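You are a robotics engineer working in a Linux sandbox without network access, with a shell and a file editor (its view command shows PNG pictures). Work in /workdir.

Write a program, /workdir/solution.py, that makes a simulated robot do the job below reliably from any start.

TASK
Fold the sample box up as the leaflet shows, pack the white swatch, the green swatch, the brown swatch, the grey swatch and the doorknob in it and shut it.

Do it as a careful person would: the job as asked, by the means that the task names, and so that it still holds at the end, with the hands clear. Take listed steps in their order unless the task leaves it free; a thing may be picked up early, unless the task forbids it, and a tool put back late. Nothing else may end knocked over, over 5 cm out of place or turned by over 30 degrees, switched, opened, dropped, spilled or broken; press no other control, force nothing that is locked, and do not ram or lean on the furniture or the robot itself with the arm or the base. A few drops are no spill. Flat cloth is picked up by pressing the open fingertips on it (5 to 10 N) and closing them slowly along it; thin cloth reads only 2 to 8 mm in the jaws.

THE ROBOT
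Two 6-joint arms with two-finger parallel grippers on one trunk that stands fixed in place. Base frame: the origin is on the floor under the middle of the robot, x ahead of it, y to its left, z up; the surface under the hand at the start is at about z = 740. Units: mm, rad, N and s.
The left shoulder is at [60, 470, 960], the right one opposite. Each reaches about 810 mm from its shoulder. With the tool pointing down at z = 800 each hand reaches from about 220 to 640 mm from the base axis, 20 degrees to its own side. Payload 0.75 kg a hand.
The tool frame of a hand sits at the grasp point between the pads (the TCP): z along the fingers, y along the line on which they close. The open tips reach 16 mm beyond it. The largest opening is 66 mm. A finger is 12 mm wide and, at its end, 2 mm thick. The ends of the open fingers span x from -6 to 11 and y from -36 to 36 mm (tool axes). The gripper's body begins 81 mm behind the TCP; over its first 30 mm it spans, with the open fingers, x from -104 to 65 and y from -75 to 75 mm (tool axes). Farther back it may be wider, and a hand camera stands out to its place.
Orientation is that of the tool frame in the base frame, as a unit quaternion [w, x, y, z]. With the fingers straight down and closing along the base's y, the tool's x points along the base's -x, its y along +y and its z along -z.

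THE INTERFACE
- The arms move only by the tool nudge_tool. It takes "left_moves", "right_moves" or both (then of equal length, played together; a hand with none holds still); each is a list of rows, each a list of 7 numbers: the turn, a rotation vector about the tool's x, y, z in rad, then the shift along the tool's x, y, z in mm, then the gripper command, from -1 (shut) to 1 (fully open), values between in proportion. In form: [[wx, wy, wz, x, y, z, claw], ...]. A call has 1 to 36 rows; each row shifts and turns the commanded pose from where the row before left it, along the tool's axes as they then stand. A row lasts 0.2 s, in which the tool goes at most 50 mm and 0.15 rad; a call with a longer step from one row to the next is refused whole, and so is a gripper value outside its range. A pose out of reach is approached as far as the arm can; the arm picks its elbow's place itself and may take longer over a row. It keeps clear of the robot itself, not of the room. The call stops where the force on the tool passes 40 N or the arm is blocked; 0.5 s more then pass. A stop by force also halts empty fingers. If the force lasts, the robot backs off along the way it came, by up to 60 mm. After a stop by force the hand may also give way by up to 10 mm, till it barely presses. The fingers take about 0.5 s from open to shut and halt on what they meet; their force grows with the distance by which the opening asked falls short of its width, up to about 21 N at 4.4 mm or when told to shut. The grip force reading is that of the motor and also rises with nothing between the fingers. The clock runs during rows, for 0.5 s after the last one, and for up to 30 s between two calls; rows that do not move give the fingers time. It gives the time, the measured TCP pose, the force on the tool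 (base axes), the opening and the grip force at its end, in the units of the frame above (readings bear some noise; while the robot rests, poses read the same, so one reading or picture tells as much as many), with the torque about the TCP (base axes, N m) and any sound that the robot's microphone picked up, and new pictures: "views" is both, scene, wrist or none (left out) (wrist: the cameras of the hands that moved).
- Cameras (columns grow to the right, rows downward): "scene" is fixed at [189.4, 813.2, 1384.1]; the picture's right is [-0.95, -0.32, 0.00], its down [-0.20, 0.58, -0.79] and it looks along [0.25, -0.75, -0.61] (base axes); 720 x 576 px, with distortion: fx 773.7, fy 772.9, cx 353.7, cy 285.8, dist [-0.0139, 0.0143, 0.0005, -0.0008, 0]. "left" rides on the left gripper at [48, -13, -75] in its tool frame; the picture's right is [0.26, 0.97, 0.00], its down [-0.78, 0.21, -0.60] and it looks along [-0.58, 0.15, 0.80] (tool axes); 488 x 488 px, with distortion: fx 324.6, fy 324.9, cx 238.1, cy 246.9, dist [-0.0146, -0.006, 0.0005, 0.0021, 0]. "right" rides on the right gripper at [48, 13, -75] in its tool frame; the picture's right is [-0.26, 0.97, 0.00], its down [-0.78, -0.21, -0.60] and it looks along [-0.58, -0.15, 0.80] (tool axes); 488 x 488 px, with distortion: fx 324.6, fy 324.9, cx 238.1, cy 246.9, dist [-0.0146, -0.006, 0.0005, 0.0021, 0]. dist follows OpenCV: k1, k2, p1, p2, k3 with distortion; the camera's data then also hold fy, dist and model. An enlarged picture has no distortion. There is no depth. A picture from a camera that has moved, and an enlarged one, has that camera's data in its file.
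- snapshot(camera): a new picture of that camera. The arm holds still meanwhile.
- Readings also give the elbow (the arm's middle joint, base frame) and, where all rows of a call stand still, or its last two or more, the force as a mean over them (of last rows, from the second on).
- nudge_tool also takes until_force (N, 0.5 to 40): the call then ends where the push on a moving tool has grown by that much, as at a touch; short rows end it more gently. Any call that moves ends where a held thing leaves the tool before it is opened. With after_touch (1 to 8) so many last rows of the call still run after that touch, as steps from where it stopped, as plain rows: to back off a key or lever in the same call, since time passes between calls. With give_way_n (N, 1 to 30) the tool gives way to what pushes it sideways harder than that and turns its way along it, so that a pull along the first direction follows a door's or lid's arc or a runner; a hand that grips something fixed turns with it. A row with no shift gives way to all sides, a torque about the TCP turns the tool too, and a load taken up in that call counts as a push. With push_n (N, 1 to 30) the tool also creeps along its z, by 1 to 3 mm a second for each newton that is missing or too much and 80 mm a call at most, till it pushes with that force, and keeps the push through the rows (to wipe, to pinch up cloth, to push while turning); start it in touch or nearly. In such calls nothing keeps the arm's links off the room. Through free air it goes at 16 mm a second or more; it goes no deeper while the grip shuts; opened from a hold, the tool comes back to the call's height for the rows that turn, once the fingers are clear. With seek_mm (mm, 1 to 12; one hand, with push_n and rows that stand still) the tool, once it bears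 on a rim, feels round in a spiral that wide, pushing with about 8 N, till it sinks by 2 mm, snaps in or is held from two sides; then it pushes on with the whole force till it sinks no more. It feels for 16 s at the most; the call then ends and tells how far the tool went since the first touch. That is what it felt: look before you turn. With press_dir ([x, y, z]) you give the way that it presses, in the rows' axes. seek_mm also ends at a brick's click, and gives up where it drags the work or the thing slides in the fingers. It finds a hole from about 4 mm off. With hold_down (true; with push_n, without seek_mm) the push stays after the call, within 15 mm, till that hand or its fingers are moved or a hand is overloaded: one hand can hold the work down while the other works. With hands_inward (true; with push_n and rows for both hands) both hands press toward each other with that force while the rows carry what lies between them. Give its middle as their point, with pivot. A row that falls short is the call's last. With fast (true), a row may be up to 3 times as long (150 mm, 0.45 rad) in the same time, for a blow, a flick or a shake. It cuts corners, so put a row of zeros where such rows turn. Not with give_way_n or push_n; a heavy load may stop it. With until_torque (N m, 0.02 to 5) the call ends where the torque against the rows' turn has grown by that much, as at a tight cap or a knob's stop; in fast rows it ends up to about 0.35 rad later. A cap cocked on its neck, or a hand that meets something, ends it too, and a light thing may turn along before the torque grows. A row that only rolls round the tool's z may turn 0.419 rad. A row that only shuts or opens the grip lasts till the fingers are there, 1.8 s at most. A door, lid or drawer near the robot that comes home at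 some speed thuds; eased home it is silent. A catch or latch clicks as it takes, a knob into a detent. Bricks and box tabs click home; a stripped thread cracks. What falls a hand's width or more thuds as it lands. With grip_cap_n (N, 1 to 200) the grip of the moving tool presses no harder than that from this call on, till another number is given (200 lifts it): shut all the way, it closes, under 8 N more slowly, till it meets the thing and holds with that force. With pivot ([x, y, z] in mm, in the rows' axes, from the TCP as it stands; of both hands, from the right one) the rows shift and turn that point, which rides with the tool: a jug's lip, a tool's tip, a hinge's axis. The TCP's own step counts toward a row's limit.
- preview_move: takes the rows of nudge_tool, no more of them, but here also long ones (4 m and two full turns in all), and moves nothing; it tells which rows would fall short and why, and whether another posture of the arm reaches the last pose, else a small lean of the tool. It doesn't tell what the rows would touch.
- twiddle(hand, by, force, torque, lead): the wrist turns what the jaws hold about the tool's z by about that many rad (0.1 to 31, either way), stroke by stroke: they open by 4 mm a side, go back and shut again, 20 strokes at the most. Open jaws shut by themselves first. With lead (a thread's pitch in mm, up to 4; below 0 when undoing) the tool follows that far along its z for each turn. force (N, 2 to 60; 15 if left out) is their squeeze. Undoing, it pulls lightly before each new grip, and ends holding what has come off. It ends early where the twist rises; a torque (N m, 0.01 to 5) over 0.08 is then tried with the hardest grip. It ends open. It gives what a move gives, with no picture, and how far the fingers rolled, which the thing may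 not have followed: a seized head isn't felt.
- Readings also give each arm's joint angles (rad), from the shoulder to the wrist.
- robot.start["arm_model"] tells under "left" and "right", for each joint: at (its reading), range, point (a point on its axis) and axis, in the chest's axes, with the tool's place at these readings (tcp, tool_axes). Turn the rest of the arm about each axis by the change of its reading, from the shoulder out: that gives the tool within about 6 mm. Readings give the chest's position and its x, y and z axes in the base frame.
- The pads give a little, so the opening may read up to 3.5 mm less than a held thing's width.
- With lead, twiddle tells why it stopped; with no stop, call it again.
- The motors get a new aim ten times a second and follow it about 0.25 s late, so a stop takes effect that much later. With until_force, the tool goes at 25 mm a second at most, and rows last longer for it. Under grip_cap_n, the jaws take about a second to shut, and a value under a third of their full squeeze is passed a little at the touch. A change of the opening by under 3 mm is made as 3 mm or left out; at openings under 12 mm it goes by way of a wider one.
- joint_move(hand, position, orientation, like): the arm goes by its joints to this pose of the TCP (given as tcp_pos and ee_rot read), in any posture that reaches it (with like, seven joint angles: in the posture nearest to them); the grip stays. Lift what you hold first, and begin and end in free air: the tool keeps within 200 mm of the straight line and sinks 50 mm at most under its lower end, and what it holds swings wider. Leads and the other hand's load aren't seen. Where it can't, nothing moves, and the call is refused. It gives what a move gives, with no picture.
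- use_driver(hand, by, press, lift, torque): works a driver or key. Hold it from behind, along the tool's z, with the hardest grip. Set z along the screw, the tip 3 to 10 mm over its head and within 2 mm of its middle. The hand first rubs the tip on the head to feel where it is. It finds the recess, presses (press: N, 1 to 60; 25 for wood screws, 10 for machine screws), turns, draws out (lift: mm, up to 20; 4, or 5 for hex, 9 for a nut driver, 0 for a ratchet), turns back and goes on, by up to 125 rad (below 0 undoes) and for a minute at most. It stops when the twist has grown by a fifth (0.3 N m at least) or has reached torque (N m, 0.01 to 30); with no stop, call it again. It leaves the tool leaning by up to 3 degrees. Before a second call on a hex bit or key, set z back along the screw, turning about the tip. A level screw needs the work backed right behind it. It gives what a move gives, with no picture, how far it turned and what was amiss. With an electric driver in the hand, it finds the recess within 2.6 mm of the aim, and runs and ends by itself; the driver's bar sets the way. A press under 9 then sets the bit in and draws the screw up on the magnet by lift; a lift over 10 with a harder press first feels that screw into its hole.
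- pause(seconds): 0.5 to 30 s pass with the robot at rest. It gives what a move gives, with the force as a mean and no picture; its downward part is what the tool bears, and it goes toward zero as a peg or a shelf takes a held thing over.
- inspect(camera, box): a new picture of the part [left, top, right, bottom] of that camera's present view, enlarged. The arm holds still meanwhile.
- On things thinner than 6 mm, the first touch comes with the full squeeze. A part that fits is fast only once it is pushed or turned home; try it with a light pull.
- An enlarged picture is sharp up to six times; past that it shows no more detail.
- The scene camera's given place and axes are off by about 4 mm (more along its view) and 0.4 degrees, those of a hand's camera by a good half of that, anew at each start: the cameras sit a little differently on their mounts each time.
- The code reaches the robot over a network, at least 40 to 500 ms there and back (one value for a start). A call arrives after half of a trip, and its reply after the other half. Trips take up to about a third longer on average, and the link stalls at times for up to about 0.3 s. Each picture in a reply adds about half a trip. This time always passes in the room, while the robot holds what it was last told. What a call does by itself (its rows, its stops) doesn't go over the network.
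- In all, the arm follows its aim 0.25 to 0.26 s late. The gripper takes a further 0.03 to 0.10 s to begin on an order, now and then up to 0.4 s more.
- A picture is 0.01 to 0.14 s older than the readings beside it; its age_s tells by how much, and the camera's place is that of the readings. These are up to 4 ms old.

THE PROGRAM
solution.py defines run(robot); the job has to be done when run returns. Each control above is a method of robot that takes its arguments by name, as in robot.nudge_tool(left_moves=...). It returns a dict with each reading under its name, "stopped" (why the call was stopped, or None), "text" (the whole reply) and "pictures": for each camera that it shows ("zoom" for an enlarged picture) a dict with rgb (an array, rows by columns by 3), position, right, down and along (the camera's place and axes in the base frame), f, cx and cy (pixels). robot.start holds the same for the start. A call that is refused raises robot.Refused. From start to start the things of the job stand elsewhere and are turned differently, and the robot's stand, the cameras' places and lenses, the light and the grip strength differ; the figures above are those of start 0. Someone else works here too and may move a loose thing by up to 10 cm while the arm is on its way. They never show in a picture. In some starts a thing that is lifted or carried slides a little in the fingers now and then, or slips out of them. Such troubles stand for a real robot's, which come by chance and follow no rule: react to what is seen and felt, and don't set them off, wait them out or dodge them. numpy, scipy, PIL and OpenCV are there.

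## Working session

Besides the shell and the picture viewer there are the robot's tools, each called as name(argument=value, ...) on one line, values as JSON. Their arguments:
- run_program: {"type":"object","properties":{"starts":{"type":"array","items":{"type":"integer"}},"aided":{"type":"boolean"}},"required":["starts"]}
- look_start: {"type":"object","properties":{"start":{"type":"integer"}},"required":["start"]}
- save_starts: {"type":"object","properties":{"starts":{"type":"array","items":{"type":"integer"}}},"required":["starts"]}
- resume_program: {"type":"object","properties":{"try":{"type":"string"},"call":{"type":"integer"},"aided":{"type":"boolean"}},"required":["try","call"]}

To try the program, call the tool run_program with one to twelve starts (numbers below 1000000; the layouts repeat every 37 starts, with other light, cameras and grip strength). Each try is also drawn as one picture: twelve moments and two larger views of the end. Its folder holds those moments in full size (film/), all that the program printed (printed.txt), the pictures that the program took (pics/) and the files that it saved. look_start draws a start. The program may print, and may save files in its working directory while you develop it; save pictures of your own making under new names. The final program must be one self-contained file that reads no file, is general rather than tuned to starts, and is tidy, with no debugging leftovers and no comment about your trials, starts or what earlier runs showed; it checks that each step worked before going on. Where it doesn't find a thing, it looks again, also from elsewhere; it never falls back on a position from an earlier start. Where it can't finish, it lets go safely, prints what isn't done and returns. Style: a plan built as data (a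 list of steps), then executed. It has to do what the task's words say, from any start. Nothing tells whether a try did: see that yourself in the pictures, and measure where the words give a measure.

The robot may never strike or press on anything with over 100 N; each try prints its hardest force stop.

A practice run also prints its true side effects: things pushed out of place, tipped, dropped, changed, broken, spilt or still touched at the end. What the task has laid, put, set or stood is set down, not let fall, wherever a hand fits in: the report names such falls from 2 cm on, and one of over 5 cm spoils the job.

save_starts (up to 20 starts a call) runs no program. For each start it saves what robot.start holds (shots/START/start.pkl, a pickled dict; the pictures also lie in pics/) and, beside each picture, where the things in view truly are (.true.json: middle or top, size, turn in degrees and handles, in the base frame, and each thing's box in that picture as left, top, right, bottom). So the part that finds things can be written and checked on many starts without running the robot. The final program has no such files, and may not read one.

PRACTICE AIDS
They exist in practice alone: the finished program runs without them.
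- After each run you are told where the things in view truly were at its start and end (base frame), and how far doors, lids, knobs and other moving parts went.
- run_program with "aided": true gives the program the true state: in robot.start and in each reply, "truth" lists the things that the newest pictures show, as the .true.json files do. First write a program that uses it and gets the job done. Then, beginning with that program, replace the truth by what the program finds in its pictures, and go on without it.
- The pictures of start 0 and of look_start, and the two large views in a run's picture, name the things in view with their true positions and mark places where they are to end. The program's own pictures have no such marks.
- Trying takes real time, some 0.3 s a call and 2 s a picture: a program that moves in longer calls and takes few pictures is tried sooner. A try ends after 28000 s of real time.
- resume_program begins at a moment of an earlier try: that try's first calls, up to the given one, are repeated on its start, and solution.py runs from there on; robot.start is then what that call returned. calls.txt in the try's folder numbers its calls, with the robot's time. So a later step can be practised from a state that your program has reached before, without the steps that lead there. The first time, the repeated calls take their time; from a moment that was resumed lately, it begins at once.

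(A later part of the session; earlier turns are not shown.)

```bash
cd /workdir && cat src/a_geometry.py src/b_box.py src/c_arm.py
```

```text
"""Folds the sample box, packs the four swatches and the doorknob in it and shuts it.

The job is the list PLAN at the end of this file. Every step looks at the box before it acts and
checks its result; a step that fails lets go, finds the box again and is repeated.

Box frame: origin under the middle of the floor, u away from the robot, v towards the front wall.
Lengths are in mm, forces in N, fold angles and leans in degrees, joint angles in rad.
"""
import itertools
import re
from collections import namedtuple
from contextlib import suppress
from dataclasses import dataclass, replace

import cv2
import numpy as np
from scipy.spatial.distance import cdist
from scipy.spatial.transform import Rotation

DEG = np.pi / 180
TABLE = 740.0
DOWN = np.array([0.0, 0.0, -1.0])
HANDS = ('left', 'right')
OTHER = {'left': 'right', 'right': 'left'}


class Trouble(Exception):
    """A step did not work out."""


# ---------------------------------------------------------------------------- geometry

def rot_x(angle):
    c, s = np.cos(angle), np.sin(angle)
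    return np.array([[1.0, 0, 0], [0, c, -s], [0, s, c]])


def rot_y(angle):
    c, s = np.cos(angle), np.sin(angle)
    return np.array([[c, 0, s], [0, 1.0, 0], [-s, 0, c]])


def rot_z(angle):
    c, s = np.cos(angle), np.sin(angle)
    return np.array([[c, -s, 0], [s, c, 0], [0, 0, 1.0]])


def rot(vector):
    return cv2.Rodrigues(np.asarray(vector, float))[0]


def rotvec(matrix):
    return Rotation.from_matrix(matrix).as_rotvec()


def norm(vector):
    return np.linalg.norm(vector, axis=-1)


def unit(vector):
    return np.asarray(vector, float) / norm(vector)


def turned(degrees):
    """The complex factor that turns a point y + iz of a cross-section."""
    return np.exp(1j * DEG * degrees)


def wrap(angle, period=2 * np.pi):
    return (angle + period / 2) % period - period / 2


def pose(axes=np.eye(3), at=(0, 0, 0)):
    frame = np.eye(4)
    frame[:3, :3], frame[:3, 3] = axes, at
    return frame


def inverse(frame):
    return pose(frame[:3, :3].T, -frame[:3, :3].T @ frame[:3, 3])


def place(frame, points):
    return np.asarray(points, float) @ frame[:3, :3].T + frame[:3, 3]


def from_twist(twist):
    return pose(rot(twist[:3]), twist[3:6])


def twist(start, end):
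    """The turn and the shift from one frame to another, in the first one's axes."""
    step = inverse(start) @ end
    return np.r_[rotvec(step[:3, :3]), step[:3, 3]]


def between(start, end, part):
    return start @ from_twist(twist(start, end) * part)


def moved(frame, shift):
    return pose(frame[:3, :3], frame[:3, 3] + shift)


def raised(frame, height):
    return moved(frame, [0, 0, height])


def backed(frame, distance):
    return moved(frame, -distance * frame[:3, 2])


def aim(z, x):
    """Axes with this z, and with their x as near to the given one as can be."""
    z = unit(z)
    x = unit(x - z * np.dot(x, z))
    return np.column_stack([x, np.cross(z, x), z])


def on_table(spot):
    """The frame of something that lies at (x, y, yaw)."""
    return pose(rot_z(spot[2]), [spot[0], spot[1], TABLE])


def grid(low, high, step):
    """Spots (x, y, 0) that cover a rectangle."""
    x, y = np.meshgrid(*[np.arange(lo, hi + 1, step) for lo, hi in zip(low, high)])
    return np.c_[x.ravel(), y.ravel(), np.zeros(x.size)]


# ---------------------------------------------------------------------------- the box

CARD = 3.0
Panel = namedtuple('Panel', 'parent outward crease outline')


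def blank_panels():
    """The blank's panels: what each hangs on, where its crease runs, and its outline when flat."""
    def both_sides(half):
        return np.vstack([half, np.array(half[::-1]) * [-1, 1]])

    tabs = [(42, 199.6), (44, 202.7), (74, 202.7), (76, 199.6)]
    panels = {
        'floor': Panel(None, None, 0, both_sides([(106.5, 91.5), (106.5, -91.5)])),
        'front': Panel('floor', (0, 1), 91.5, both_sides([(107.5, 142.7), (107.5, 91.5)])),
        'top': Panel('front', (0, 1), 142.7, both_sides([(103.8, 149.5), (103.8, 142.7)])),
        'inner': Panel('top', (0, 1), 149.5, both_sides(tabs + [(100.8, 199.6), (103.5, 149.5)])),
        'back': Panel('floor', (0, -1), 91.5, both_sides([(107.5, -91.5), (107.5, -142.6)])),
        'lid': Panel('back', (0, -1), 142.6, both_sides([(102, -142.6), (102, -315.3)])),
        'tuck': Panel('lid', (0, -1), 315.3, both_sides([(96, -315.3), (85, -358)])),
    }
    side = np.array([(106.5, 88.2), (157.5, 88.2), (157.5, -88.2), (106.5, -88.2)])
    front_ear = np.array([(109.7, 88.2), (109.7, 149.3), (145.6, 149.3), (155.5, 129.5), (155.5, 88.2)])
    back_ear = np.array([(109.7, -88.2), (109.7, -147), (146, -147), (155.5, -127), (155.5, -88.2)])
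    wing = np.array([(102, -147), (110, -149.5), (122.7, -158.3), (135.3, -176.2), (144.5, -195),
                     (144.5, -293), (102, -308)])
    for name, sign in (('near', -1), ('far', 1)):
        panels[f'{name} side'] = Panel('floor', (sign, 0), 106.5, side * [sign, 1])
        panels[f'{name} front ear'] = Panel(f'{name} side', (0, 1), 88.2, front_ear * [sign, 1])
        panels[f'{name} back ear'] = Panel(f'{name} side', (0, -1), 88.2, back_ear * [sign, 1])
        panels[f'{name} wing'] = Panel('lid', (sign, 0), 102, wing * [sign, 1])
    return panels


def hinge_frame(panel):
    """x runs along the crease, y out along the flat flap, z off its inner face."""
    y = np.array([*panel.outward, 0.0])
    axes = np.column_stack([np.cross(y, [0, 0, 1]), y, [0, 0, 1]])
    return pose(axes, y * panel.crease + [0, 0, CARD / 2])


def inside(outline, point):
    return cv2.pointPolygonTest(outline.astype('f4'), tuple(map(float, point)), True)


def face_points(outline, spacing=14):
    """A grid of points that covers a panel."""
    axes = [np.linspace(lo + 1, hi - 1, int((hi - lo) / spacing) + 2)
            for lo, hi in zip(outline.min(0), outline.max(0))]
    return np.array([(*p, CARD / 2) for p in itertools.product(*axes) if inside(outline, p) > -2])


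def edge_points(name, spacing=6):
    """Rows of (u, v, direction u, direction v, tolerance) along a panel's edges."""
    outline, rows = PANELS[name].outline, []
    for start, end in zip(outline, np.roll(outline, -1, 0)):
        length, along = norm(end - start), unit(end - start)
        count = int((length - 4) / spacing)
        for k in range(count):
            point = start + along * (2 + (k + 0.5) * (length - 4) / count)
            creased = any(inside(p.outline, point) > -0.5 for n, p in PANELS.items() if n != name)
            rows.append([*point, *along, 1.2 if creased else 0.4])
    return np.array(rows)


def hangs_on(name, flap):
    return name is not None and (name == flap or hangs_on(PANELS[name].parent, flap))


PANELS = blank_panels()
HINGES = {name: hinge_frame(panel) for name, panel in PANELS.items() if panel.parent}
FACES = {name: face_points(panel.outline) for name, panel in PANELS.items()}
EDGES = {name: edge_points(name) for name in PANELS}
LINEAGE = np.array([[hangs_on(name, flap) for flap in HINGES] for name in PANELS])


@dataclass
class Box:
    """The box at a spot (x, y, yaw), with the angle of each fold."""
    spot: np.ndarray
    folds: dict

    @property
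    def frame(self):
        return on_table(self.spot)

    def folded(self, folds):
        return Box(self.spot, {**self.folds, **folds})

    def crease(self, name):
        """The frame of a flap's crease, with y along the flap as it would lie unfolded."""
        return self.panel(PANELS[name].parent) @ HINGES[name]

    def flap(self, name):
        """The frame of a flap's crease, with y along the flap as it stands."""
        return self.crease(name) @ pose(rot_x(self.folds.get(name, 0) * DEG))

    def panel(self, name):
        """The frame that takes a panel's points on the flat blank to where they are now."""
        return self.frame if name == 'floor' else self.flap(name) @ inverse(HINGES[name])

    def points(self, skip=()):
        return np.vstack([place(self.panel(n), face) for n, face in FACES.items() if n not in skip])


# ---------------------------------------------------------------------------- the arms

SHOULDER = {'left': np.array([60.0, 470, 960]), 'right': np.array([60.0, -470, 960])}
JOINT_SIGN = {'left': np.array([-1, 1, 1, -1, 1, -1.0]), 'right': np.ones(6)}
JOINT_MIN = np.array([-3.054, -1.815, 0.035, -3.054, -1.8326, -3.054])
JOINT_MAX = np.array([3.054, 1.2217, 3.1067, 3.054, 2.199, 3.054])
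JOINT_STIFFNESS = np.array([110e3, 280e3, 300e3, 80e3, 80e3, 20e3])
UPPER_ARM, FOREARM, HAND_LENGTH, ELBOW_BEND = 305.86, 300.0, 199.74, 0.196
TIP, TIP_CENTRE = 15.5, 3.7
OPEN = 66.0
FINGER = np.array([(-31, 6, -53), (-3, 0, TIP), (9, 0, TIP), (23, 6, -52), (23, 25, -52),
                   (20, 23, -35), (9, 3, TIP), (-3, 3, TIP), (-24, 23, -35), (-31, 25, -53)])
FINGERTIP = np.array([(-5.1, 0.6, 0.5), (-1.3, -0.2, 16), (8.8, -0.1, 16), (13.2, 5.5, -1)])


def chain(hand, q):
    """The tool's frame, and a point and the axis of each joint."""
    base = rot_z(q[0])
    shoulder = SHOULDER[hand]
    elbow = shoulder + base @ rot_y(q[1] + ELBOW_BEND)[:, 2] * UPPER_ARM
    fore = base @ rot_y(q[1] + q[2])
    wrist = elbow + fore[:, 2] * FOREARM
    rolled = fore @ rot_z(q[3])
    axes = rolled @ rot_y(q[4]) @ rot_z(q[5])
    return (pose(axes, wrist + axes[:, 2] * HAND_LENGTH),
            np.array([shoulder, shoulder, elbow, wrist, wrist, wrist]),
            np.array([base[:, 2], base[:, 1], base[:, 1], fore[:, 2], rolled[:, 1], axes[:, 2]]))


def forward(hand, q):
    return chain(hand, q)[0]


def jacobian(hand, q):
    tool, points, axes = chain(hand, q)
    return np.vstack([np.cross(axes, tool[:3, 3] - points).T, axes.T])


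def solve_joints(hand, tool):
    """The joint angles, elbow up and wrist bent down, that give a tool frame; None if out of reach."""
    wrist = tool[:3, 3] - tool[:3, 2] * HAND_LENGTH - SHOULDER[hand]
    span = norm(wrist)
    if span > UPPER_ARM + FOREARM - 0.5:
        return None
    heading, slope = np.arctan2(wrist[1], wrist[0]), np.arctan2(norm(wrist[:2]), wrist[2])
    upper = slope - np.arccos((UPPER_ARM ** 2 + span ** 2 - FOREARM ** 2) / (2 * UPPER_ARM * span))
    fore = slope + np.arccos((FOREARM ** 2 + span ** 2 - UPPER_ARM ** 2) / (2 * FOREARM * span))
    rest = (rot_z(heading) @ rot_y(fore)).T @ tool[:3, :3]
    return np.array([heading, upper - ELBOW_BEND, fore - upper + ELBOW_BEND,
                     np.arctan2(rest[1, 2], rest[0, 2]), np.arccos(np.clip(rest[2, 2], -1, 1)),
                     np.arctan2(rest[2, 1], -rest[2, 0])])


def droop(hand, q):
    """How far each joint hangs under the arm's weight, and the friction that this load adds."""
    tool, points, axes = chain(hand, q)
    upper, fore = unit(points[2] - points[1]), unit(points[3] - points[2])
    upper_x, fore_x = np.cross(axes[1], upper), np.cross(axes[4], fore)
    x, z = tool[:3, 0], tool[:3, 2]
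    levers = np.array([
        0 * z, -1.155 * upper - 0.294 * upper_x - 0.413 * fore - 0.076 * fore_x - 0.2 * z - 0.037 * x,
        -0.255 * fore + 0.216 * fore_x - 0.071 * z + 0.196 * x, -0.424 * z + 0.06 * x,
        -0.084 * z - 0.039 * x, -0.257 * x])
    friction = 1.188 * (np.cross(0.5 * upper + 0.3 * fore, axes[1])[2] - 0.6)
    return np.cross(levers, axes)[:, 2] * DEG, np.array([0, friction, 0, 0, 0, 0]) * DEG


def read_tool(reply, hand):
    w, x, y, z = reply[f'{hand}_ee_rot']
    return pose(Rotation.from_quat([x, y, z, w]).as_matrix(), reply[f'{hand}_tcp_pos'])


def read_joints(reply, hand):
    """The joint readings, refined by the more finely read tool pose."""
    q = np.delete(np.array(reply[f'{hand}_joint angles']), 2) * JOINT_SIGN[hand]
    read, model = read_tool(reply, hand), forward(hand, q)
    miss = np.r_[read[:3, 3] - model[:3, 3], rotvec(read[:3, :3] @ model[:3, :3].T)]
    weight = np.array([0.015] * 3 + [1] * 3)
    system = np.vstack([jacobian(hand, q) * weight[:, None], np.eye(6)])
    return q + np.linalg.lstsq(system, np.r_[miss * weight, np.zeros(6)], rcond=None)[0]


def camera_frame(picture):
    return pose(np.column_stack([picture[k] for k in ('right', 'down', 'along')]), picture['position'])


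@dataclass
class Way:
    """A waypoint: the tool's true frame, the opening, and the force that the hand leans with.

    A frame or an opening of None stays as it is. It takes steps of at most `step`, `rows` at least.
    """
    tool: np.ndarray = None
    width: float = None
    force: np.ndarray = (0, 0, 0)
    step: float = None
    rows: int = 1


class Arm:
    """One soft arm: turns true tool frames into rows, allowing for its errors, droop and friction.

    `error` holds the joints' offsets and gains, the shift of the base, and the turn and shift of
    the camera on its mount. Pictures refine it; `learn` refines the friction from the readings.
    """
    SPREAD = np.r_[np.array([2, 1.2, 1.2, 4, 2, 4]) * DEG, [0.004] * 6, [1.0] * 3,
                   [0.2 * DEG] * 3, [1.7, 1.7, 3.0]]
    BIAS_SPREAD = np.array([0.09, 0.09, 0.14, 0.18, 0.16, 0.2]) * DEG
    PIVOT = np.array([380, 0, 850.0])

    def __init__(self, hand, reply, error):
        self.hand, self.error = hand, error
        self.middle = np.array([0.9 * JOINT_SIGN[hand][0], 0.4, 1.6, 0, 1.1, 0])
        self.mount = inverse(read_tool(reply, hand)) @ camera_frame(reply['pictures'][hand])
        self.q = read_joints(reply, hand)
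        self.target, self.leaning, self.sent = self.q.copy(), self.q.copy(), self.q.copy()
        self.command = forward(hand, self.q + droop(hand, self.q)[0])
        self.width, self.force = OPEN, np.zeros(3)
        self.play = np.array([0.29, 0.79, 0.46, 0.14, 0.11, 0.31]) * DEG
        self.lead, self.bias = np.zeros(6), np.zeros(6)
        play_spread = np.array([0.05, 0.08, 0.06, 0.04, 0.03, 0.06]) * DEG
        self.doubt = np.diag(np.r_[[3.0] * 3, [0.4 * DEG] * 3, play_spread, self.BIAS_SPREAD] ** 2)

    def tool(self, q=None, error=None):
        """The true tool frame at these joint readings."""
        q, error = self.q if q is None else q, self.error if error is None else error
        return moved(forward(self.hand, q + error[:6] + error[6:12] * (q - self.middle)), error[12:15])

    def camera(self, q, error):
        return self.tool(q, error) @ self.mount @ from_twist(error[15:])

    def goal(self):
        return self.tool(self.target)

    def joints(self, tool):
        """The joint readings at which the tool truly has this frame; None if there are none."""
        q = solve_joints(self.hand, moved(tool, -self.error[12:15]))
        if q is None:
            return None
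        q = (q - self.error[:6] + self.error[6:12] * self.middle) / (1 + self.error[6:12])
        return q if (q > JOINT_MIN + 0.01).all() and (q < JOINT_MAX - 0.01).all() else None

    def reaches(self, tool):
        return self.joints(tool) is not None

    def schedule(self, ways, step):
        """One (joints, opening, force) for each row on the way through the waypoints."""
        plan, last, q = [], Way(self.goal(), self.width, self.force), self.target
        for way in ways:
            way = replace(way, tool=last.tool if way.tool is None else way.tool,
                          width=last.width if way.width is None else way.width,
                          force=np.array(way.force, float))
            span, size = twist(last.tool, way.tool), way.step or step
            count = max(way.rows, norm(span[3:]) / size, norm(span[:3]) / min(0.115, size / 100))
            for part in np.linspace(0, 1, int(np.ceil(count)) + 1)[1:]:
                before, q = q, self.joints(last.tool @ from_twist(span * part))
                if q is None or np.abs(q - before).max() > 1.2:
                    raise Trouble(f'the {self.hand} arm cannot follow its path')
                plan.append((q, last.width + (way.width - last.width) * part,
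                             last.force + (way.force - last.force) * part))
            last = way
        return plan

    def rows_to(self, q, width, force):
        """Rows that aim past the joints' droop and friction, and lean on the tips with the force."""
        self.target, self.width, self.force = q, width, force
        wrench = np.r_[force, np.cross(forward(self.hand, q)[:3, 2] * TIP, force)]
        q = q + jacobian(self.hand, q).T @ wrench / JOINT_STIFFNESS
        self.lead = np.clip(self.lead + (q - self.leaning) / (0.04 * DEG), -1, 1)
        self.leaning = q
        sag, friction = droop(self.hand, q)
        share = np.interp(norm(force), [5, 18], [1, 0.5])
        self.sent = q + sag + (self.play + friction) * self.lead * share + self.bias
        start, self.command = self.command, forward(self.hand, self.sent)
        span = twist(start, self.command)
        count = int(max(norm(span[:3]) / 0.145, norm(span[3:]) / 48)) + 1
        stages = [start @ from_twist(span * part) for part in np.linspace(0, 1, count + 1)]
        claw = float(np.clip(2 * width / OPEN - 1, -1, 1))
        return [[*map(float, twist(a, b)), claw] for a, b in zip(stages, stages[1:])]

    def set_off(self):
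        """Joints that rest short of their aim have to be led that way."""
        short = self.leaning - self.q
        self.lead = np.clip(self.lead + short * (np.abs(short) > 0.1 * DEG) / (0.04 * DEG), -1, 1)

    def stopped(self, commanded):
        """A stop has put the commanded pose where the arm was."""
        self.command, self.leaning, self.lead = forward(self.hand, commanded), self.q.copy(), np.zeros(6)
        self.doubt[:6, :6] += np.diag([4.0] * 3 + [0.6 * DEG] * 3) ** 2

    def learn(self, before, free):
        """Kalman step on the command's offset, the joints' play and a local bias, after a move."""
        keep = np.exp(-norm(self.q - before) / 0.7)
        fade = np.r_[np.ones(12), [keep] * 6]
        drift = np.r_[np.array([0.3] * 3 + [0.04 * DEG] * 3) ** 2 * (1 - keep), np.zeros(6),
                      self.BIAS_SPREAD ** 2 * (1 - keep ** 2)]
        self.bias = self.bias * keep
        self.doubt = self.doubt * np.outer(fade, fade) + np.diag(drift)
        slid = (np.abs(self.lead) > 0.99) & ((self.q - before) * self.lead > 0.25 * DEG)
        if not free or not slid.any():
            return
        sag, friction = droop(self.hand, self.q)
        offset, weight = np.eye(6), np.array([1, 1, 1, 200, 200, 200])[:, None]
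        offset[:3, 3:] = np.cross(np.eye(3), self.command[:3, 3] - self.PIVOT).T
        by_offset = -np.linalg.pinv(jacobian(self.hand, self.q) * weight, 1e-2) @ (offset * weight)
        model = np.c_[by_offset, np.diag(self.lead), np.eye(6)][slid]
        miss = (self.sent - self.q - sag - (self.play + friction) * self.lead - self.bias)[slid]
        noise = np.eye(slid.sum()) * (0.08 * DEG) ** 2
        gain = self.doubt @ model.T @ np.linalg.inv(model @ self.doubt @ model.T + noise)
        change = gain @ miss
        self.doubt = self.doubt - gain @ model @ self.doubt
        turn = rot(change[3:6])
        self.command = pose(turn, self.PIVOT + change[:3] - turn @ self.PIVOT) @ self.command
        self.play, self.bias = self.play + change[6:12], self.bias + change[12:]
```

```bash
cd /workdir && cat src/d_sight.py src/d_things.py
```

```text
# ---------------------------------------------------------------------------- seeing the box

class Shot:
    """A picture without its distortion, with the joint readings of the arm that took it."""

    def __init__(self, name, picture, q=None):
        self.name, self.q, self.given = name, q, camera_frame(picture)
        self.focal = np.array([picture['f'], picture.get('fy', picture['f'])])
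        self.centre = np.array([picture['cx'], picture['cy']])
        lens = np.vstack([np.c_[np.diag(self.focal), self.centre], [0, 0, 1]])
        rgb = np.asarray(picture['rgb'])
        maps = cv2.initUndistortRectifyMap(lens, np.array(picture.get('dist', [0.0] * 5), float), None,
                                           lens, rgb.shape[1::-1], cv2.CV_32FC1)
        self.rgb = cv2.remap(rgb.astype('f4'), *maps, cv2.INTER_LINEAR, borderMode=cv2.BORDER_REPLICATE)
        soft = cv2.GaussianBlur(self.rgb, (0, 0), 0.8)
        self.redness = (soft[..., 0] - soft[..., 1]) / (soft.sum(-1) + 20)

    def pixels(self, seen):
        """Where points, given in the camera's frame, lie in the picture."""
        return seen[..., :2] / np.maximum(seen[..., 2:], 1) * self.focal + self.centre

    def slopes(self, blur=1.0):
        """The gradients, to the right and downward, of the colours' logarithms with their hue stressed."""
        soft = np.log(cv2.GaussianBlur(self.rgb, (0, 0), blur) + 8)
        soft = 3 * soft - 2 * soft.mean(2, keepdims=True)
        return cv2.Sobel(soft, cv2.CV_32F, 1, 0) / 8, cv2.Sobel(soft, cv2.CV_32F, 0, 1) / 8


def sample(image, pixels, outside=np.nan):
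    if not pixels.size:
        return np.zeros(pixels.shape[:-1] + image.shape[2:])
    rows = pixels.reshape(len(pixels), -1, 2).astype('f4')
    values = cv2.remap(image, rows, None, cv2.INTER_LINEAR, borderValue=[outside] * 3)
    return values.reshape(pixels.shape[:-1] + image.shape[2:])


def contrast(shot, slopes, points, directions):
    """How each colour changes across edges, given in the camera's frame."""
    pixels = shot.pixels(points)
    along = shot.pixels(points + directions) - pixels
    along /= norm(along)[..., None] + 1e-9
    return sample(slopes[0], pixels, 0) * along[..., 1:] - sample(slopes[1], pixels, 0) * along[..., :1]


def climb(score, centre, spans, rounds=3, count=7):
    """The best place of a score on ever finer grids, and the score there."""
    grid = np.array(list(itertools.product(np.linspace(-1, 1, count), repeat=len(spans)))) * spans
    for _ in range(rounds):
        scores = score(centre + grid)
        centre, grid = centre + grid[scores.argmax()], grid * 2.4 / (count - 1)
    return centre, scores.max()


def clip_near(polygon, depth=15):
    """The part of a polygon that lies in front of the camera."""
    kept = []
    for a, b in zip(polygon, np.roll(polygon, -1, 0)):
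        if a[2] >= depth:
            kept.append(a)
        if (a[2] - depth) * (b[2] - depth) < 0:
            kept.append(a + (b - a) * (depth - a[2]) / (b[2] - a[2]))
    return np.array(kept)


def outline_of(box, shot, camera):
    """The box's mask in a picture, and points on its outline with their outward normals there."""
    mask, parts = np.zeros(shot.redness.shape, 'u1'), []
    for index, (name, panel) in enumerate(PANELS.items()):
        frame = inverse(camera) @ box.panel(name)
        for height in (0, CARD):
            face = place(frame, np.c_[panel.outline, np.full(len(panel.outline), height)])
            face = face if face[:, 2].min() > 15 else clip_near(face)
            if len(face):
                cv2.fillPoly(mask, [np.round(shot.pixels(face) * 8).astype('i4')], 1, shift=3)
        edges = EDGES[name]
        parts.append(np.c_[edges[:, :2] @ frame[:3, :2].T + frame[:3, 3], edges[:, 2:4] @ frame[:3, :2].T,
                           np.tile([*frame[:3, 2] * CARD, index], (len(edges), 1)), edges[:, 4]])
    rows = np.vstack(parts)
    rows = rows[rows[:, 2] > 30]
    along = shot.pixels(rows[:, :3] + rows[:, 3:6]) - shot.pixels(rows[:, :3])
    normal = along[:, ::-1] * [-1, 1] / (norm(along)[:, None] + 1e-9)
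    rows, normal = np.vstack([rows, rows]), np.vstack([normal, -normal])
    inner, outer = rows[:, :3], rows[:, :3] + rows[:, 6:9]
    farther = ((shot.pixels(outer) - shot.pixels(inner)) * normal).sum(1) > 0
    points = np.where(farther[:, None], outer, inner)
    beyond = shot.pixels(points)[:, None] + normal[:, None] * np.array([2, 4, 6.5])[:, None]
    bare = (sample(mask.astype('f4'), beyond) < 0.3).all(1)
    bare &= np.tile(norm(along) * inner[:len(along), 2] > 0.15 * shot.focal[0], 2)
    return mask > 0, points[bare], normal[bare], rows[bare, 9].astype(int), rows[bare, 10]


def find_edges(cardness, pixels, normal, reach):
    """How far along each normal the card gives way to the table; NaN where it does not."""
    steps = np.arange(-np.ceil(reach.max()) - 6, np.ceil(reach.max()) + 6.01, 0.5)
    values = sample(cardness, pixels[:, None] + normal[:, None] * steps[:, None])

    def at(offset):
        return values[:, 12 + offset:values.shape[1] - 12 + offset]

    steps = steps[12:-12]
    drop = np.nan_to_num(at(-2) - at(2))
    fits = (at(-5) + at(-8) + at(-11) > 1.1) & (at(5) + at(8) + at(11) < -1.1)
    score = drop * (fits & (np.abs(steps) <= reach[:, None]))
    best = np.argmax(score * (1 - 0.4 * np.abs(steps) / reach[:, None]), 1)
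    near = np.clip(best[:, None] + np.arange(-3, 4), 0, len(steps) - 1)
    weight = np.take_along_axis(drop, near, 1)
    weight = np.maximum(weight - 0.5 * weight.max(1, keepdims=True), 0) + 1e-9
    found = score[np.arange(len(best)), best] > 0.35
    return np.where(found, (steps[near] * weight).sum(1) / weight.sum(1), np.nan)


def edge_slopes(box, shot, camera, points, normal, owners):
    """How each outline point moves along its normal with the camera, the box's spot and each fold."""
    lens = normal * shot.focal / points[:, 2:]
    slope = np.c_[lens, -(lens * points[:, :2]).sum(1) / points[:, 2]]
    pull, where = slope @ camera[:3, :3].T, place(camera, points)
    creases = np.array([box.crease(name) for name in HINGES])
    swing = np.cross(where[:, None] - creases[:, :3, 3], pull[:, None])
    return np.c_[np.cross(slope, points), -slope, pull[:, :2],
                 np.cross(where - box.frame[:3, 3], pull)[:, 2],
                 (swing * creases[:, :3, 0]).sum(2) * LINEAGE[owners] * DEG]


Fit = namedtuple('Fit', 'guess change doubt cover matched wrong mask')


class Belief:
    """A Gaussian estimate of the arms' and the scene camera's errors, the box's spot and its folds.

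    Each picture refines all of them together, from the outline of the card against the table.
    """
    SLOT = {'left': slice(0, 21), 'right': slice(21, 42), 'scene': slice(42, 48)}
    SPOT = slice(48, 51)
    FOLD = {name: 51 + k for k, name in enumerate(HINGES)}
    SPREAD = np.r_[Arm.SPREAD, Arm.SPREAD, [0.4 * DEG] * 3, 4, 4, 7, 60, 60, 20 * DEG, [0.2] * len(HINGES)]
    SHAKE = np.r_[[0.07 * DEG] * 3, [0.35] * 3, np.zeros(3 + len(HINGES))]

    def __init__(self, reply):
        self.mean = np.zeros(len(self.SPREAD))
        self.mean[self.SPOT] = 420, 50, 0
        self.doubt = np.diag(self.SPREAD ** 2)
        self.arms = {hand: Arm(hand, reply, self.mean[self.SLOT[hand]]) for hand in HANDS}
        self.grey, self.gauged = {}, False

    def box(self, change=None):
        state = self.mean[self.SPOT.start:] + (0 if change is None else change)
        return Box(state[:3], dict(zip(HINGES, state[3:])))

    def camera(self, shot, change=0):
        error = self.mean[self.SLOT[shot.name]] + change
        if shot.name == 'scene':
            return shot.given @ from_twist(error)
        return self.arms[shot.name].camera(shot.q, error)

    def cardness(self, shot):
        """1 for card, -1 for table and 0 for what is grey."""
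        return (shot.redness - self.grey[shot.name]) / 0.037

    def balance(self, shot):
        """Finds a camera's colour cast from a picture that shows both the card and the table."""
        seen = place(inverse(self.camera(shot)), grid((260, -450), (600, 450), 8) + [0, 0, TABLE])
        hues, greys = sample(shot.redness, shot.pixels(seen[seen[:, 2] > 30])), np.arange(-0.15, 0.15, 0.001)
        table, card = (np.nansum(np.exp(-((hues - greys[:, None] - side) / 0.012) ** 2), 1) for side in (-0.04, 0.04))
        self.grey[shot.name] = greys[np.argmax(table * card)]

    def expect(self, name, angle, spread):
        index = self.FOLD[name]
        self.mean[index], self.doubt[index], self.doubt[:, index] = angle, 0, 0
        self.doubt[index, index] = spread ** 2

    def spread(self, index):
        return np.sqrt(self.doubt[index, index])

    def forget(self):
        self.doubt = np.diag(self.SPREAD ** 2)

    def loosen(self, shift, turn, fold=1.2):
        """The box may have slid and turned this much, and its raised flaps have moved."""
        bent = np.abs(self.mean[self.SPOT.stop:]) > 3
        self.doubt += np.diag(np.r_[np.zeros(self.SPOT.start), shift, shift, turn * DEG, bent * fold] ** 2)

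    def search(self, shot, shift, turn):
        """The change of the box's spot, within these bounds, with which it covers the most card."""
        box, to_camera = self.box(), inverse(self.camera(shot))
        points = place(inverse(box.frame), box.points())[::2]
        votes = cv2.GaussianBlur(np.nan_to_num(np.clip(self.cardness(shot), -1, 1)), (0, 0), 2)
        best = np.zeros(3)
        for step, turn_step in ((14, 5 * DEG), (4, 1.5 * DEG)):
            line = np.arange(-np.ceil(shift / step), np.ceil(shift / step) + 1) * step
            shifts = best[:2] + np.array(list(itertools.product(line, line)))
            count, trials = np.ceil(turn * DEG / turn_step), []
            for yaw in best[2] + np.arange(-count, count + 1) * turn_step:
                seen = place(to_camera @ on_table(box.spot + [0, 0, yaw]), points)
                seen = seen + (shifts @ to_camera[:3, :2].T)[:, None]
                depth = np.maximum(seen[..., 2], 60)
                score = (sample(votes, shot.pixels(seen), 0) / depth ** 2).sum(1)
                trials.append((score.max(), *shifts[score.argmax()], yaw))
            best, shift, turn = np.array(max(trials)[1:]), step, turn_step / DEG
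        return best

    def sensitivity(self, shot):
        """How the state moves what a picture depends on: its camera, the box's spot and the folds."""
        slot, camera = self.SLOT[shot.name], self.camera(shot)
        matrix = np.eye(len(self.mean))[self.SPOT.start - 6:]
        matrix[:6] = 0
        matrix[:6, slot] = np.transpose([twist(camera, self.camera(shot, 1e-5 * nudge)) / 1e-5
                                         for nudge in np.eye(slot.stop - slot.start)])
        return matrix

    def fit(self, shot, prior, guess, spot):
        """Gauss-Newton fit of the box's outline to a picture, for a guessed change of the folds."""
        cardness, inverse_prior, doubt = self.cardness(shot), np.linalg.inv(prior), prior
        change, offset = np.r_[np.zeros(6), spot, 0 * guess], np.r_[np.zeros(3), guess]
        for widest in (40, 30, 22, 15, 10, 7, 5, 4, 3):
            camera, box = self.camera(shot) @ from_twist(change), self.box(change[6:] + offset)
            mask, points, normal, owners, tolerance = outline_of(box, shot, camera)
            if len(points) < 8:
                return Fit(guess, change, prior, -np.inf, 0, 0, mask)
            slopes = edge_slopes(box, shot, camera, points, normal, owners)
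            noise = np.hypot(0.7, tolerance * shot.focal[0] / points[:, 2])
            reach = np.clip(3 * np.sqrt(((slopes @ prior) * slopes).sum(1)), 3, widest) + noise
            miss = find_edges(cardness, shot.pixels(points), normal, reach)
            found, miss, step = np.isfinite(miss), np.nan_to_num(miss), np.zeros(len(change))
            for _ in range(4):
                scale = np.maximum(reach / 4, noise)
                weight = found / (1 + ((miss - slopes @ step) / scale) ** 2) / (1.5 * scale) ** 2
                doubt = np.linalg.inv(slopes.T @ (slopes * weight[:, None]) + inverse_prior)
                step = doubt @ (slopes.T @ (weight * miss) - inverse_prior @ change)
            change = change + step
        matched = found & (np.abs(miss - slopes @ step) < 2 * noise)
        across = shot.pixels(points)[:, None] + normal[:, None] * (noise[:, None, None] + 3) * [[-1], [1]]
        sides = sample(cardness, across)
        wrong = ~matched & ((sides < -0.5).all(1) | (sides > 0.5).all(1))
        cover = np.nansum(np.clip(cardness[mask], -1, 1)) - 60 * change @ inverse_prior @ change
        return Fit(guess, change, doubt, cover - 400 * guess.any(), matched.sum(), wrong.sum(), mask)

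    def see(self, shot, guesses=(), search=None):
        """Takes in a picture if the box's outline fits it. True if it does, None if too little shows.

        `guesses` are other sets of fold angles that may hold; `search` is a (shift, turn) within
        which the box is looked for first.
        """
        matrix = self.sensitivity(shot)
        prior = matrix @ self.doubt @ matrix.T + np.diag(self.SHAKE ** 2)
        spots, folds = [np.zeros(3)] + ([self.search(shot, *search)] if search else []), self.box().folds
        changes = [np.array([guess.get(name, now) - now for name, now in folds.items()]) for guess in ({}, *guesses)]
        fit = max((self.fit(shot, prior, change, spot) for spot in spots for change in changes),
                  key=lambda fit: fit.cover)
        if fit.matched < max(45 if search else 18, 4 * fit.wrong):
            return False if fit.wrong > 8 else None
        self.mean[self.SPOT.stop:] += fit.guess
        gain = self.doubt @ matrix.T @ np.linalg.inv(prior)
        self.mean += gain @ fit.change
        self.doubt -= gain @ (prior - fit.doubt) @ gain.T
        self.doubt = (self.doubt + self.doubt.T) / 2
        self.learn_colours(shot, fit.mask)
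        return True

    def see_fingertips(self, hand, shots):
        """Finds how a hand's camera sits on its mount, from its open fingers in some pictures."""
        to_camera, parts = inverse(self.arms[hand].mount), np.linspace(0.1, 0.9, 8)[:, None, None]
        corners = np.array([place(to_camera, (FINGERTIP + [0, OPEN / 2, 0]) * [1, side, 1]) for side in (-1, 1)])
        starts, edges = corners[:, :-1].reshape(-1, 3), np.diff(corners, axis=1).reshape(-1, 3)
        points, directions = (starts + edges * parts).reshape(-1, 3), np.tile(edges / 15, (len(parts), 1))
        slopes = [shot.slopes() for shot in shots]

        def score(shifts):
            return sum(np.sqrt(norm(contrast(shot, slope, points - shifts[:, None], directions))).mean(1)
                       for shot, slope in zip(shots, slopes))

        shift = climb(score, np.zeros(3), [6.5, 6.5, 11], count=15)[0]
        matrix, end = np.zeros((3, len(self.mean))), self.SLOT[hand].stop
        matrix[:, end - 6:end] = np.c_[np.cross(np.eye(3), points.mean(0)).T, np.eye(3)]
        gain = self.doubt @ matrix.T @ np.linalg.inv(matrix @ self.doubt @ matrix.T + np.diag([0.1, 0.1, 0.5]))
        self.mean += gain @ (shift - matrix @ self.mean)
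        self.doubt -= gain @ matrix @ self.doubt

    def learn_colours(self, shot, mask):
        cardness = self.cardness(shot)
        around = cv2.dilate(mask.astype('u1'), np.ones((41, 41))) > mask
        card, table = shot.redness[mask & (cardness > 0.3)], shot.redness[around & (cardness < -0.3)]
        if min(len(card), len(table)) > 3000:
            middle = (np.median(card) + np.median(table)) / 2
            self.grey[shot.name] += 0.5 * (middle - self.grey[shot.name])



# ---------------------------------------------------------------------------- seeing the things

KNOB = 'doorknob'
THINGS = ('white swatch', 'green swatch', 'brown swatch', 'grey swatch', KNOB)
SWATCH_SIZE, KNOB_RADIUS, KNOB_WAIST = np.array([75.0, 50, 18]), 16.0, 7.0
LABEL = np.array([(x, y, 18.0) for x in (14, 19, 24, 29) for y in (-19, -14)])
GRAIN_SAMPLES = grid((-28, -16), (28, 16), 4) + [0, 0, 18]
CLEARNESS = dict(zip(THINGS, (0.12, 0.08, 0.11, 0.11, 0.13)))
Thing = namedtuple('Thing', 'name spot score in_box')


def ring(radius, count):
    turns = np.arange(count) * 2 * np.pi / count
    return np.c_[np.cos(turns), np.sin(turns), np.zeros(count)] * radius


def swatch_rim(margin=0):
    """Points along the four sides of a swatch's top, as (side, point, xyz)."""
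    corners = np.array([(1, 1, 2), (-1, 1, 2), (-1, -1, 2), (1, -1, 2)]) * (SWATCH_SIZE / 2 + [margin, margin, 0])
    parts = np.linspace(0.12, 0.88, 8)[:, None]
    return np.array([a + (b - a) * parts for a, b in zip(corners, np.roll(corners, -1, 0))])


def knob_rim(margin=0):
    return ring(KNOB_RADIUS + margin, 24).reshape(6, 4, 3) + [0, 0, KNOB_WAIST]


def rim_of(name):
    return knob_rim if name == KNOB else swatch_rim


def footprint(name, spot, margin=0):
    return place(on_table(spot), rim_of(name)(margin).reshape(-1, 3))[:, :2]


class Sighting:
    """What one picture shows of the things that lie on the table, or on the box's floor."""

    def __init__(self, belief, shot, in_box=False):
        camera, self.box = belief.camera(shot), belief.box()
        self.shot, self.in_box, self.to_camera = shot, in_box, inverse(raised(camera, -CARD * in_box))
        scale = shot.focal[0] / (camera[2, 3] - TABLE)
        self.rough, self.fine = max(2.2, 2.4 * scale), max(0.9, 0.6 * scale)
        self.slopes = {blur: shot.slopes(blur) for blur in (self.rough, self.fine)}
        self.cardness, card = belief.cardness(shot), outline_of(self.box, shot, camera)[0]
        self.oddness = np.abs(self.cardness - 1.1) if in_box else self.cardness + 1
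        self.oddness[card != in_box] = np.nan

    def seen(self, spots, points):
        """The points of a shape, laid at each of some spots (x, y, yaw), in the camera's frame."""
        spots = np.atleast_2d(spots)
        turned = (points[..., 0] + 1j * points[..., 1]).ravel() * np.exp(1j * spots[:, 2:])
        heights = np.broadcast_to(points[..., 2].ravel() + TABLE, turned.shape)
        return place(self.to_camera, np.dstack([turned.real + spots[:, :1], turned.imag + spots[:, 1:2], heights]))

    def under(self, image, spots, points):
        return sample(image, self.shot.pixels(self.seen(spots, points)))

    def sharpness(self, spots, shape, blur):
        """How clearly all sides of a shape stand out at each spot."""
        points = self.seen(spots, shape)
        ahead = self.seen(spots, shape + np.gradient(shape, axis=1) / 10)
        sides = contrast(self.shot, self.slopes[blur], points, ahead - points).reshape(-1, *shape.shape)
        return np.exp(np.log(np.minimum(norm(sides.mean(2)) * blur, 0.25) + 1e-3).mean(1))

    def settle(self, rim, spot, reach=5):
        """The spot, near a given one, at which a rim stands out best, and how clearly it does."""
        spans = [reach, reach, 7 * DEG * (rim is swatch_rim)]
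        return climb(lambda trial: self.sharpness(trial, rim(), self.fine), spot, spans, count=4 + 3 * (reach // 5))

    def name_at(self, rim, spot):
        """Tells the things apart by hue and grain; the green one from the table by its label."""
        top = np.vstack([rim(margin) for margin in ((-5, -12, -19) if rim is swatch_rim else (-3, -6, -10))])
        hues = self.under(self.cardness, spot, top)
        if np.isnan(hues).mean() > 0.3:
            return None
        hue = np.nanmedian(hues)
        if rim is knob_rim:
            return KNOB if hue > 1.5 else None
        if hue < -0.6:
            labels = [self.under(self.cardness, spot, LABEL * [side, side, 1]).mean() for side in (-1, 1)]
            return None if np.max(labels) < hue + 0.5 else 'green swatch'
        light = np.log(self.under(self.shot.rgb, spot, GRAIN_SAMPLES).sum(2) + 8)
        grain = np.nanmedian(np.abs(np.diff(light, 2)))
        return 'brown swatch' if hue > 1.2 else 'grey swatch' if grain > 0.055 else 'white swatch'

    def thing(self, seeds, rim):
        """The thing with this rim that lies in full view near some seeds, or None."""
        turns = np.arange(0, np.pi, 10 * DEG) if rim is swatch_rim else [0]
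        spots = np.array([(x, y, turn) for x, y in seeds[:, :2] for turn in turns])
        rough = spots[np.argsort(self.sharpness(spots, rim(), self.rough))[-5:]]
        spot, score = max((self.settle(rim, start) for start in rough), key=lambda found: found[1])
        name, around = self.name_at(rim, spot), self.under(self.oddness, spot, rim(20))
        alone = self.in_box or (around < 0.7).sum() > max(0.7 * np.isfinite(around).sum(), 10)
        whole = np.isfinite(self.under(self.cardness, spot, rim(1))).mean() > 0.93
        found = name and alone and whole and score > CLEARNESS[name]
        return Thing(name, spot, score, self.in_box) if found else None

    def confirm(self, name, spot):
        """The thing, if it lies about where it is expected; part of it may be hidden."""
        spot, score = self.settle(rim_of(name), spot, 10)
        found = score > 0.7 * CLEARNESS[name] and self.name_at(rim_of(name), spot) == name
        return Thing(name, spot, score, self.in_box) if found else None

    def things(self, low=(195, -690), high=(760, 690)):
        """The clearest thing of each name that lies in full view within these bounds."""
        spots, found = grid(low, high, 5), {}
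        odd = (self.under(self.oddness, spots, ring(4, 4) + [0, 0, 15]) > 0.55).sum(1) >= 3
        marks = spots[odd]
        if len(marks) and not self.in_box:
            around = self.under(self.oddness, marks, ring(62, 24))
            marks = marks[((around < 0.55).sum(1) >= 8) & ((around > 0.55).sum(1) <= 11)]
        while len(marks):
            cluster = norm(marks - marks[np.argmax((cdist(marks, marks) < 25).sum(1))]) < 35
            seeds = spots[cdist(spots, marks[cluster][::2]).min(1) < 22]
            thing = self.thing(seeds, swatch_rim) or self.thing(seeds, knob_rim)
            if thing:
                local = np.abs(place(inverse(on_table(thing.spot)), marks)[:, :2])
                cluster |= (local < np.abs(rim_of(thing.name)(16)).max((0, 1))[:2]).all(1)
                found[thing.name] = max(thing, found.get(thing.name, thing), key=lambda t: t.score)
            marks = marks[~cluster]
        return found
```

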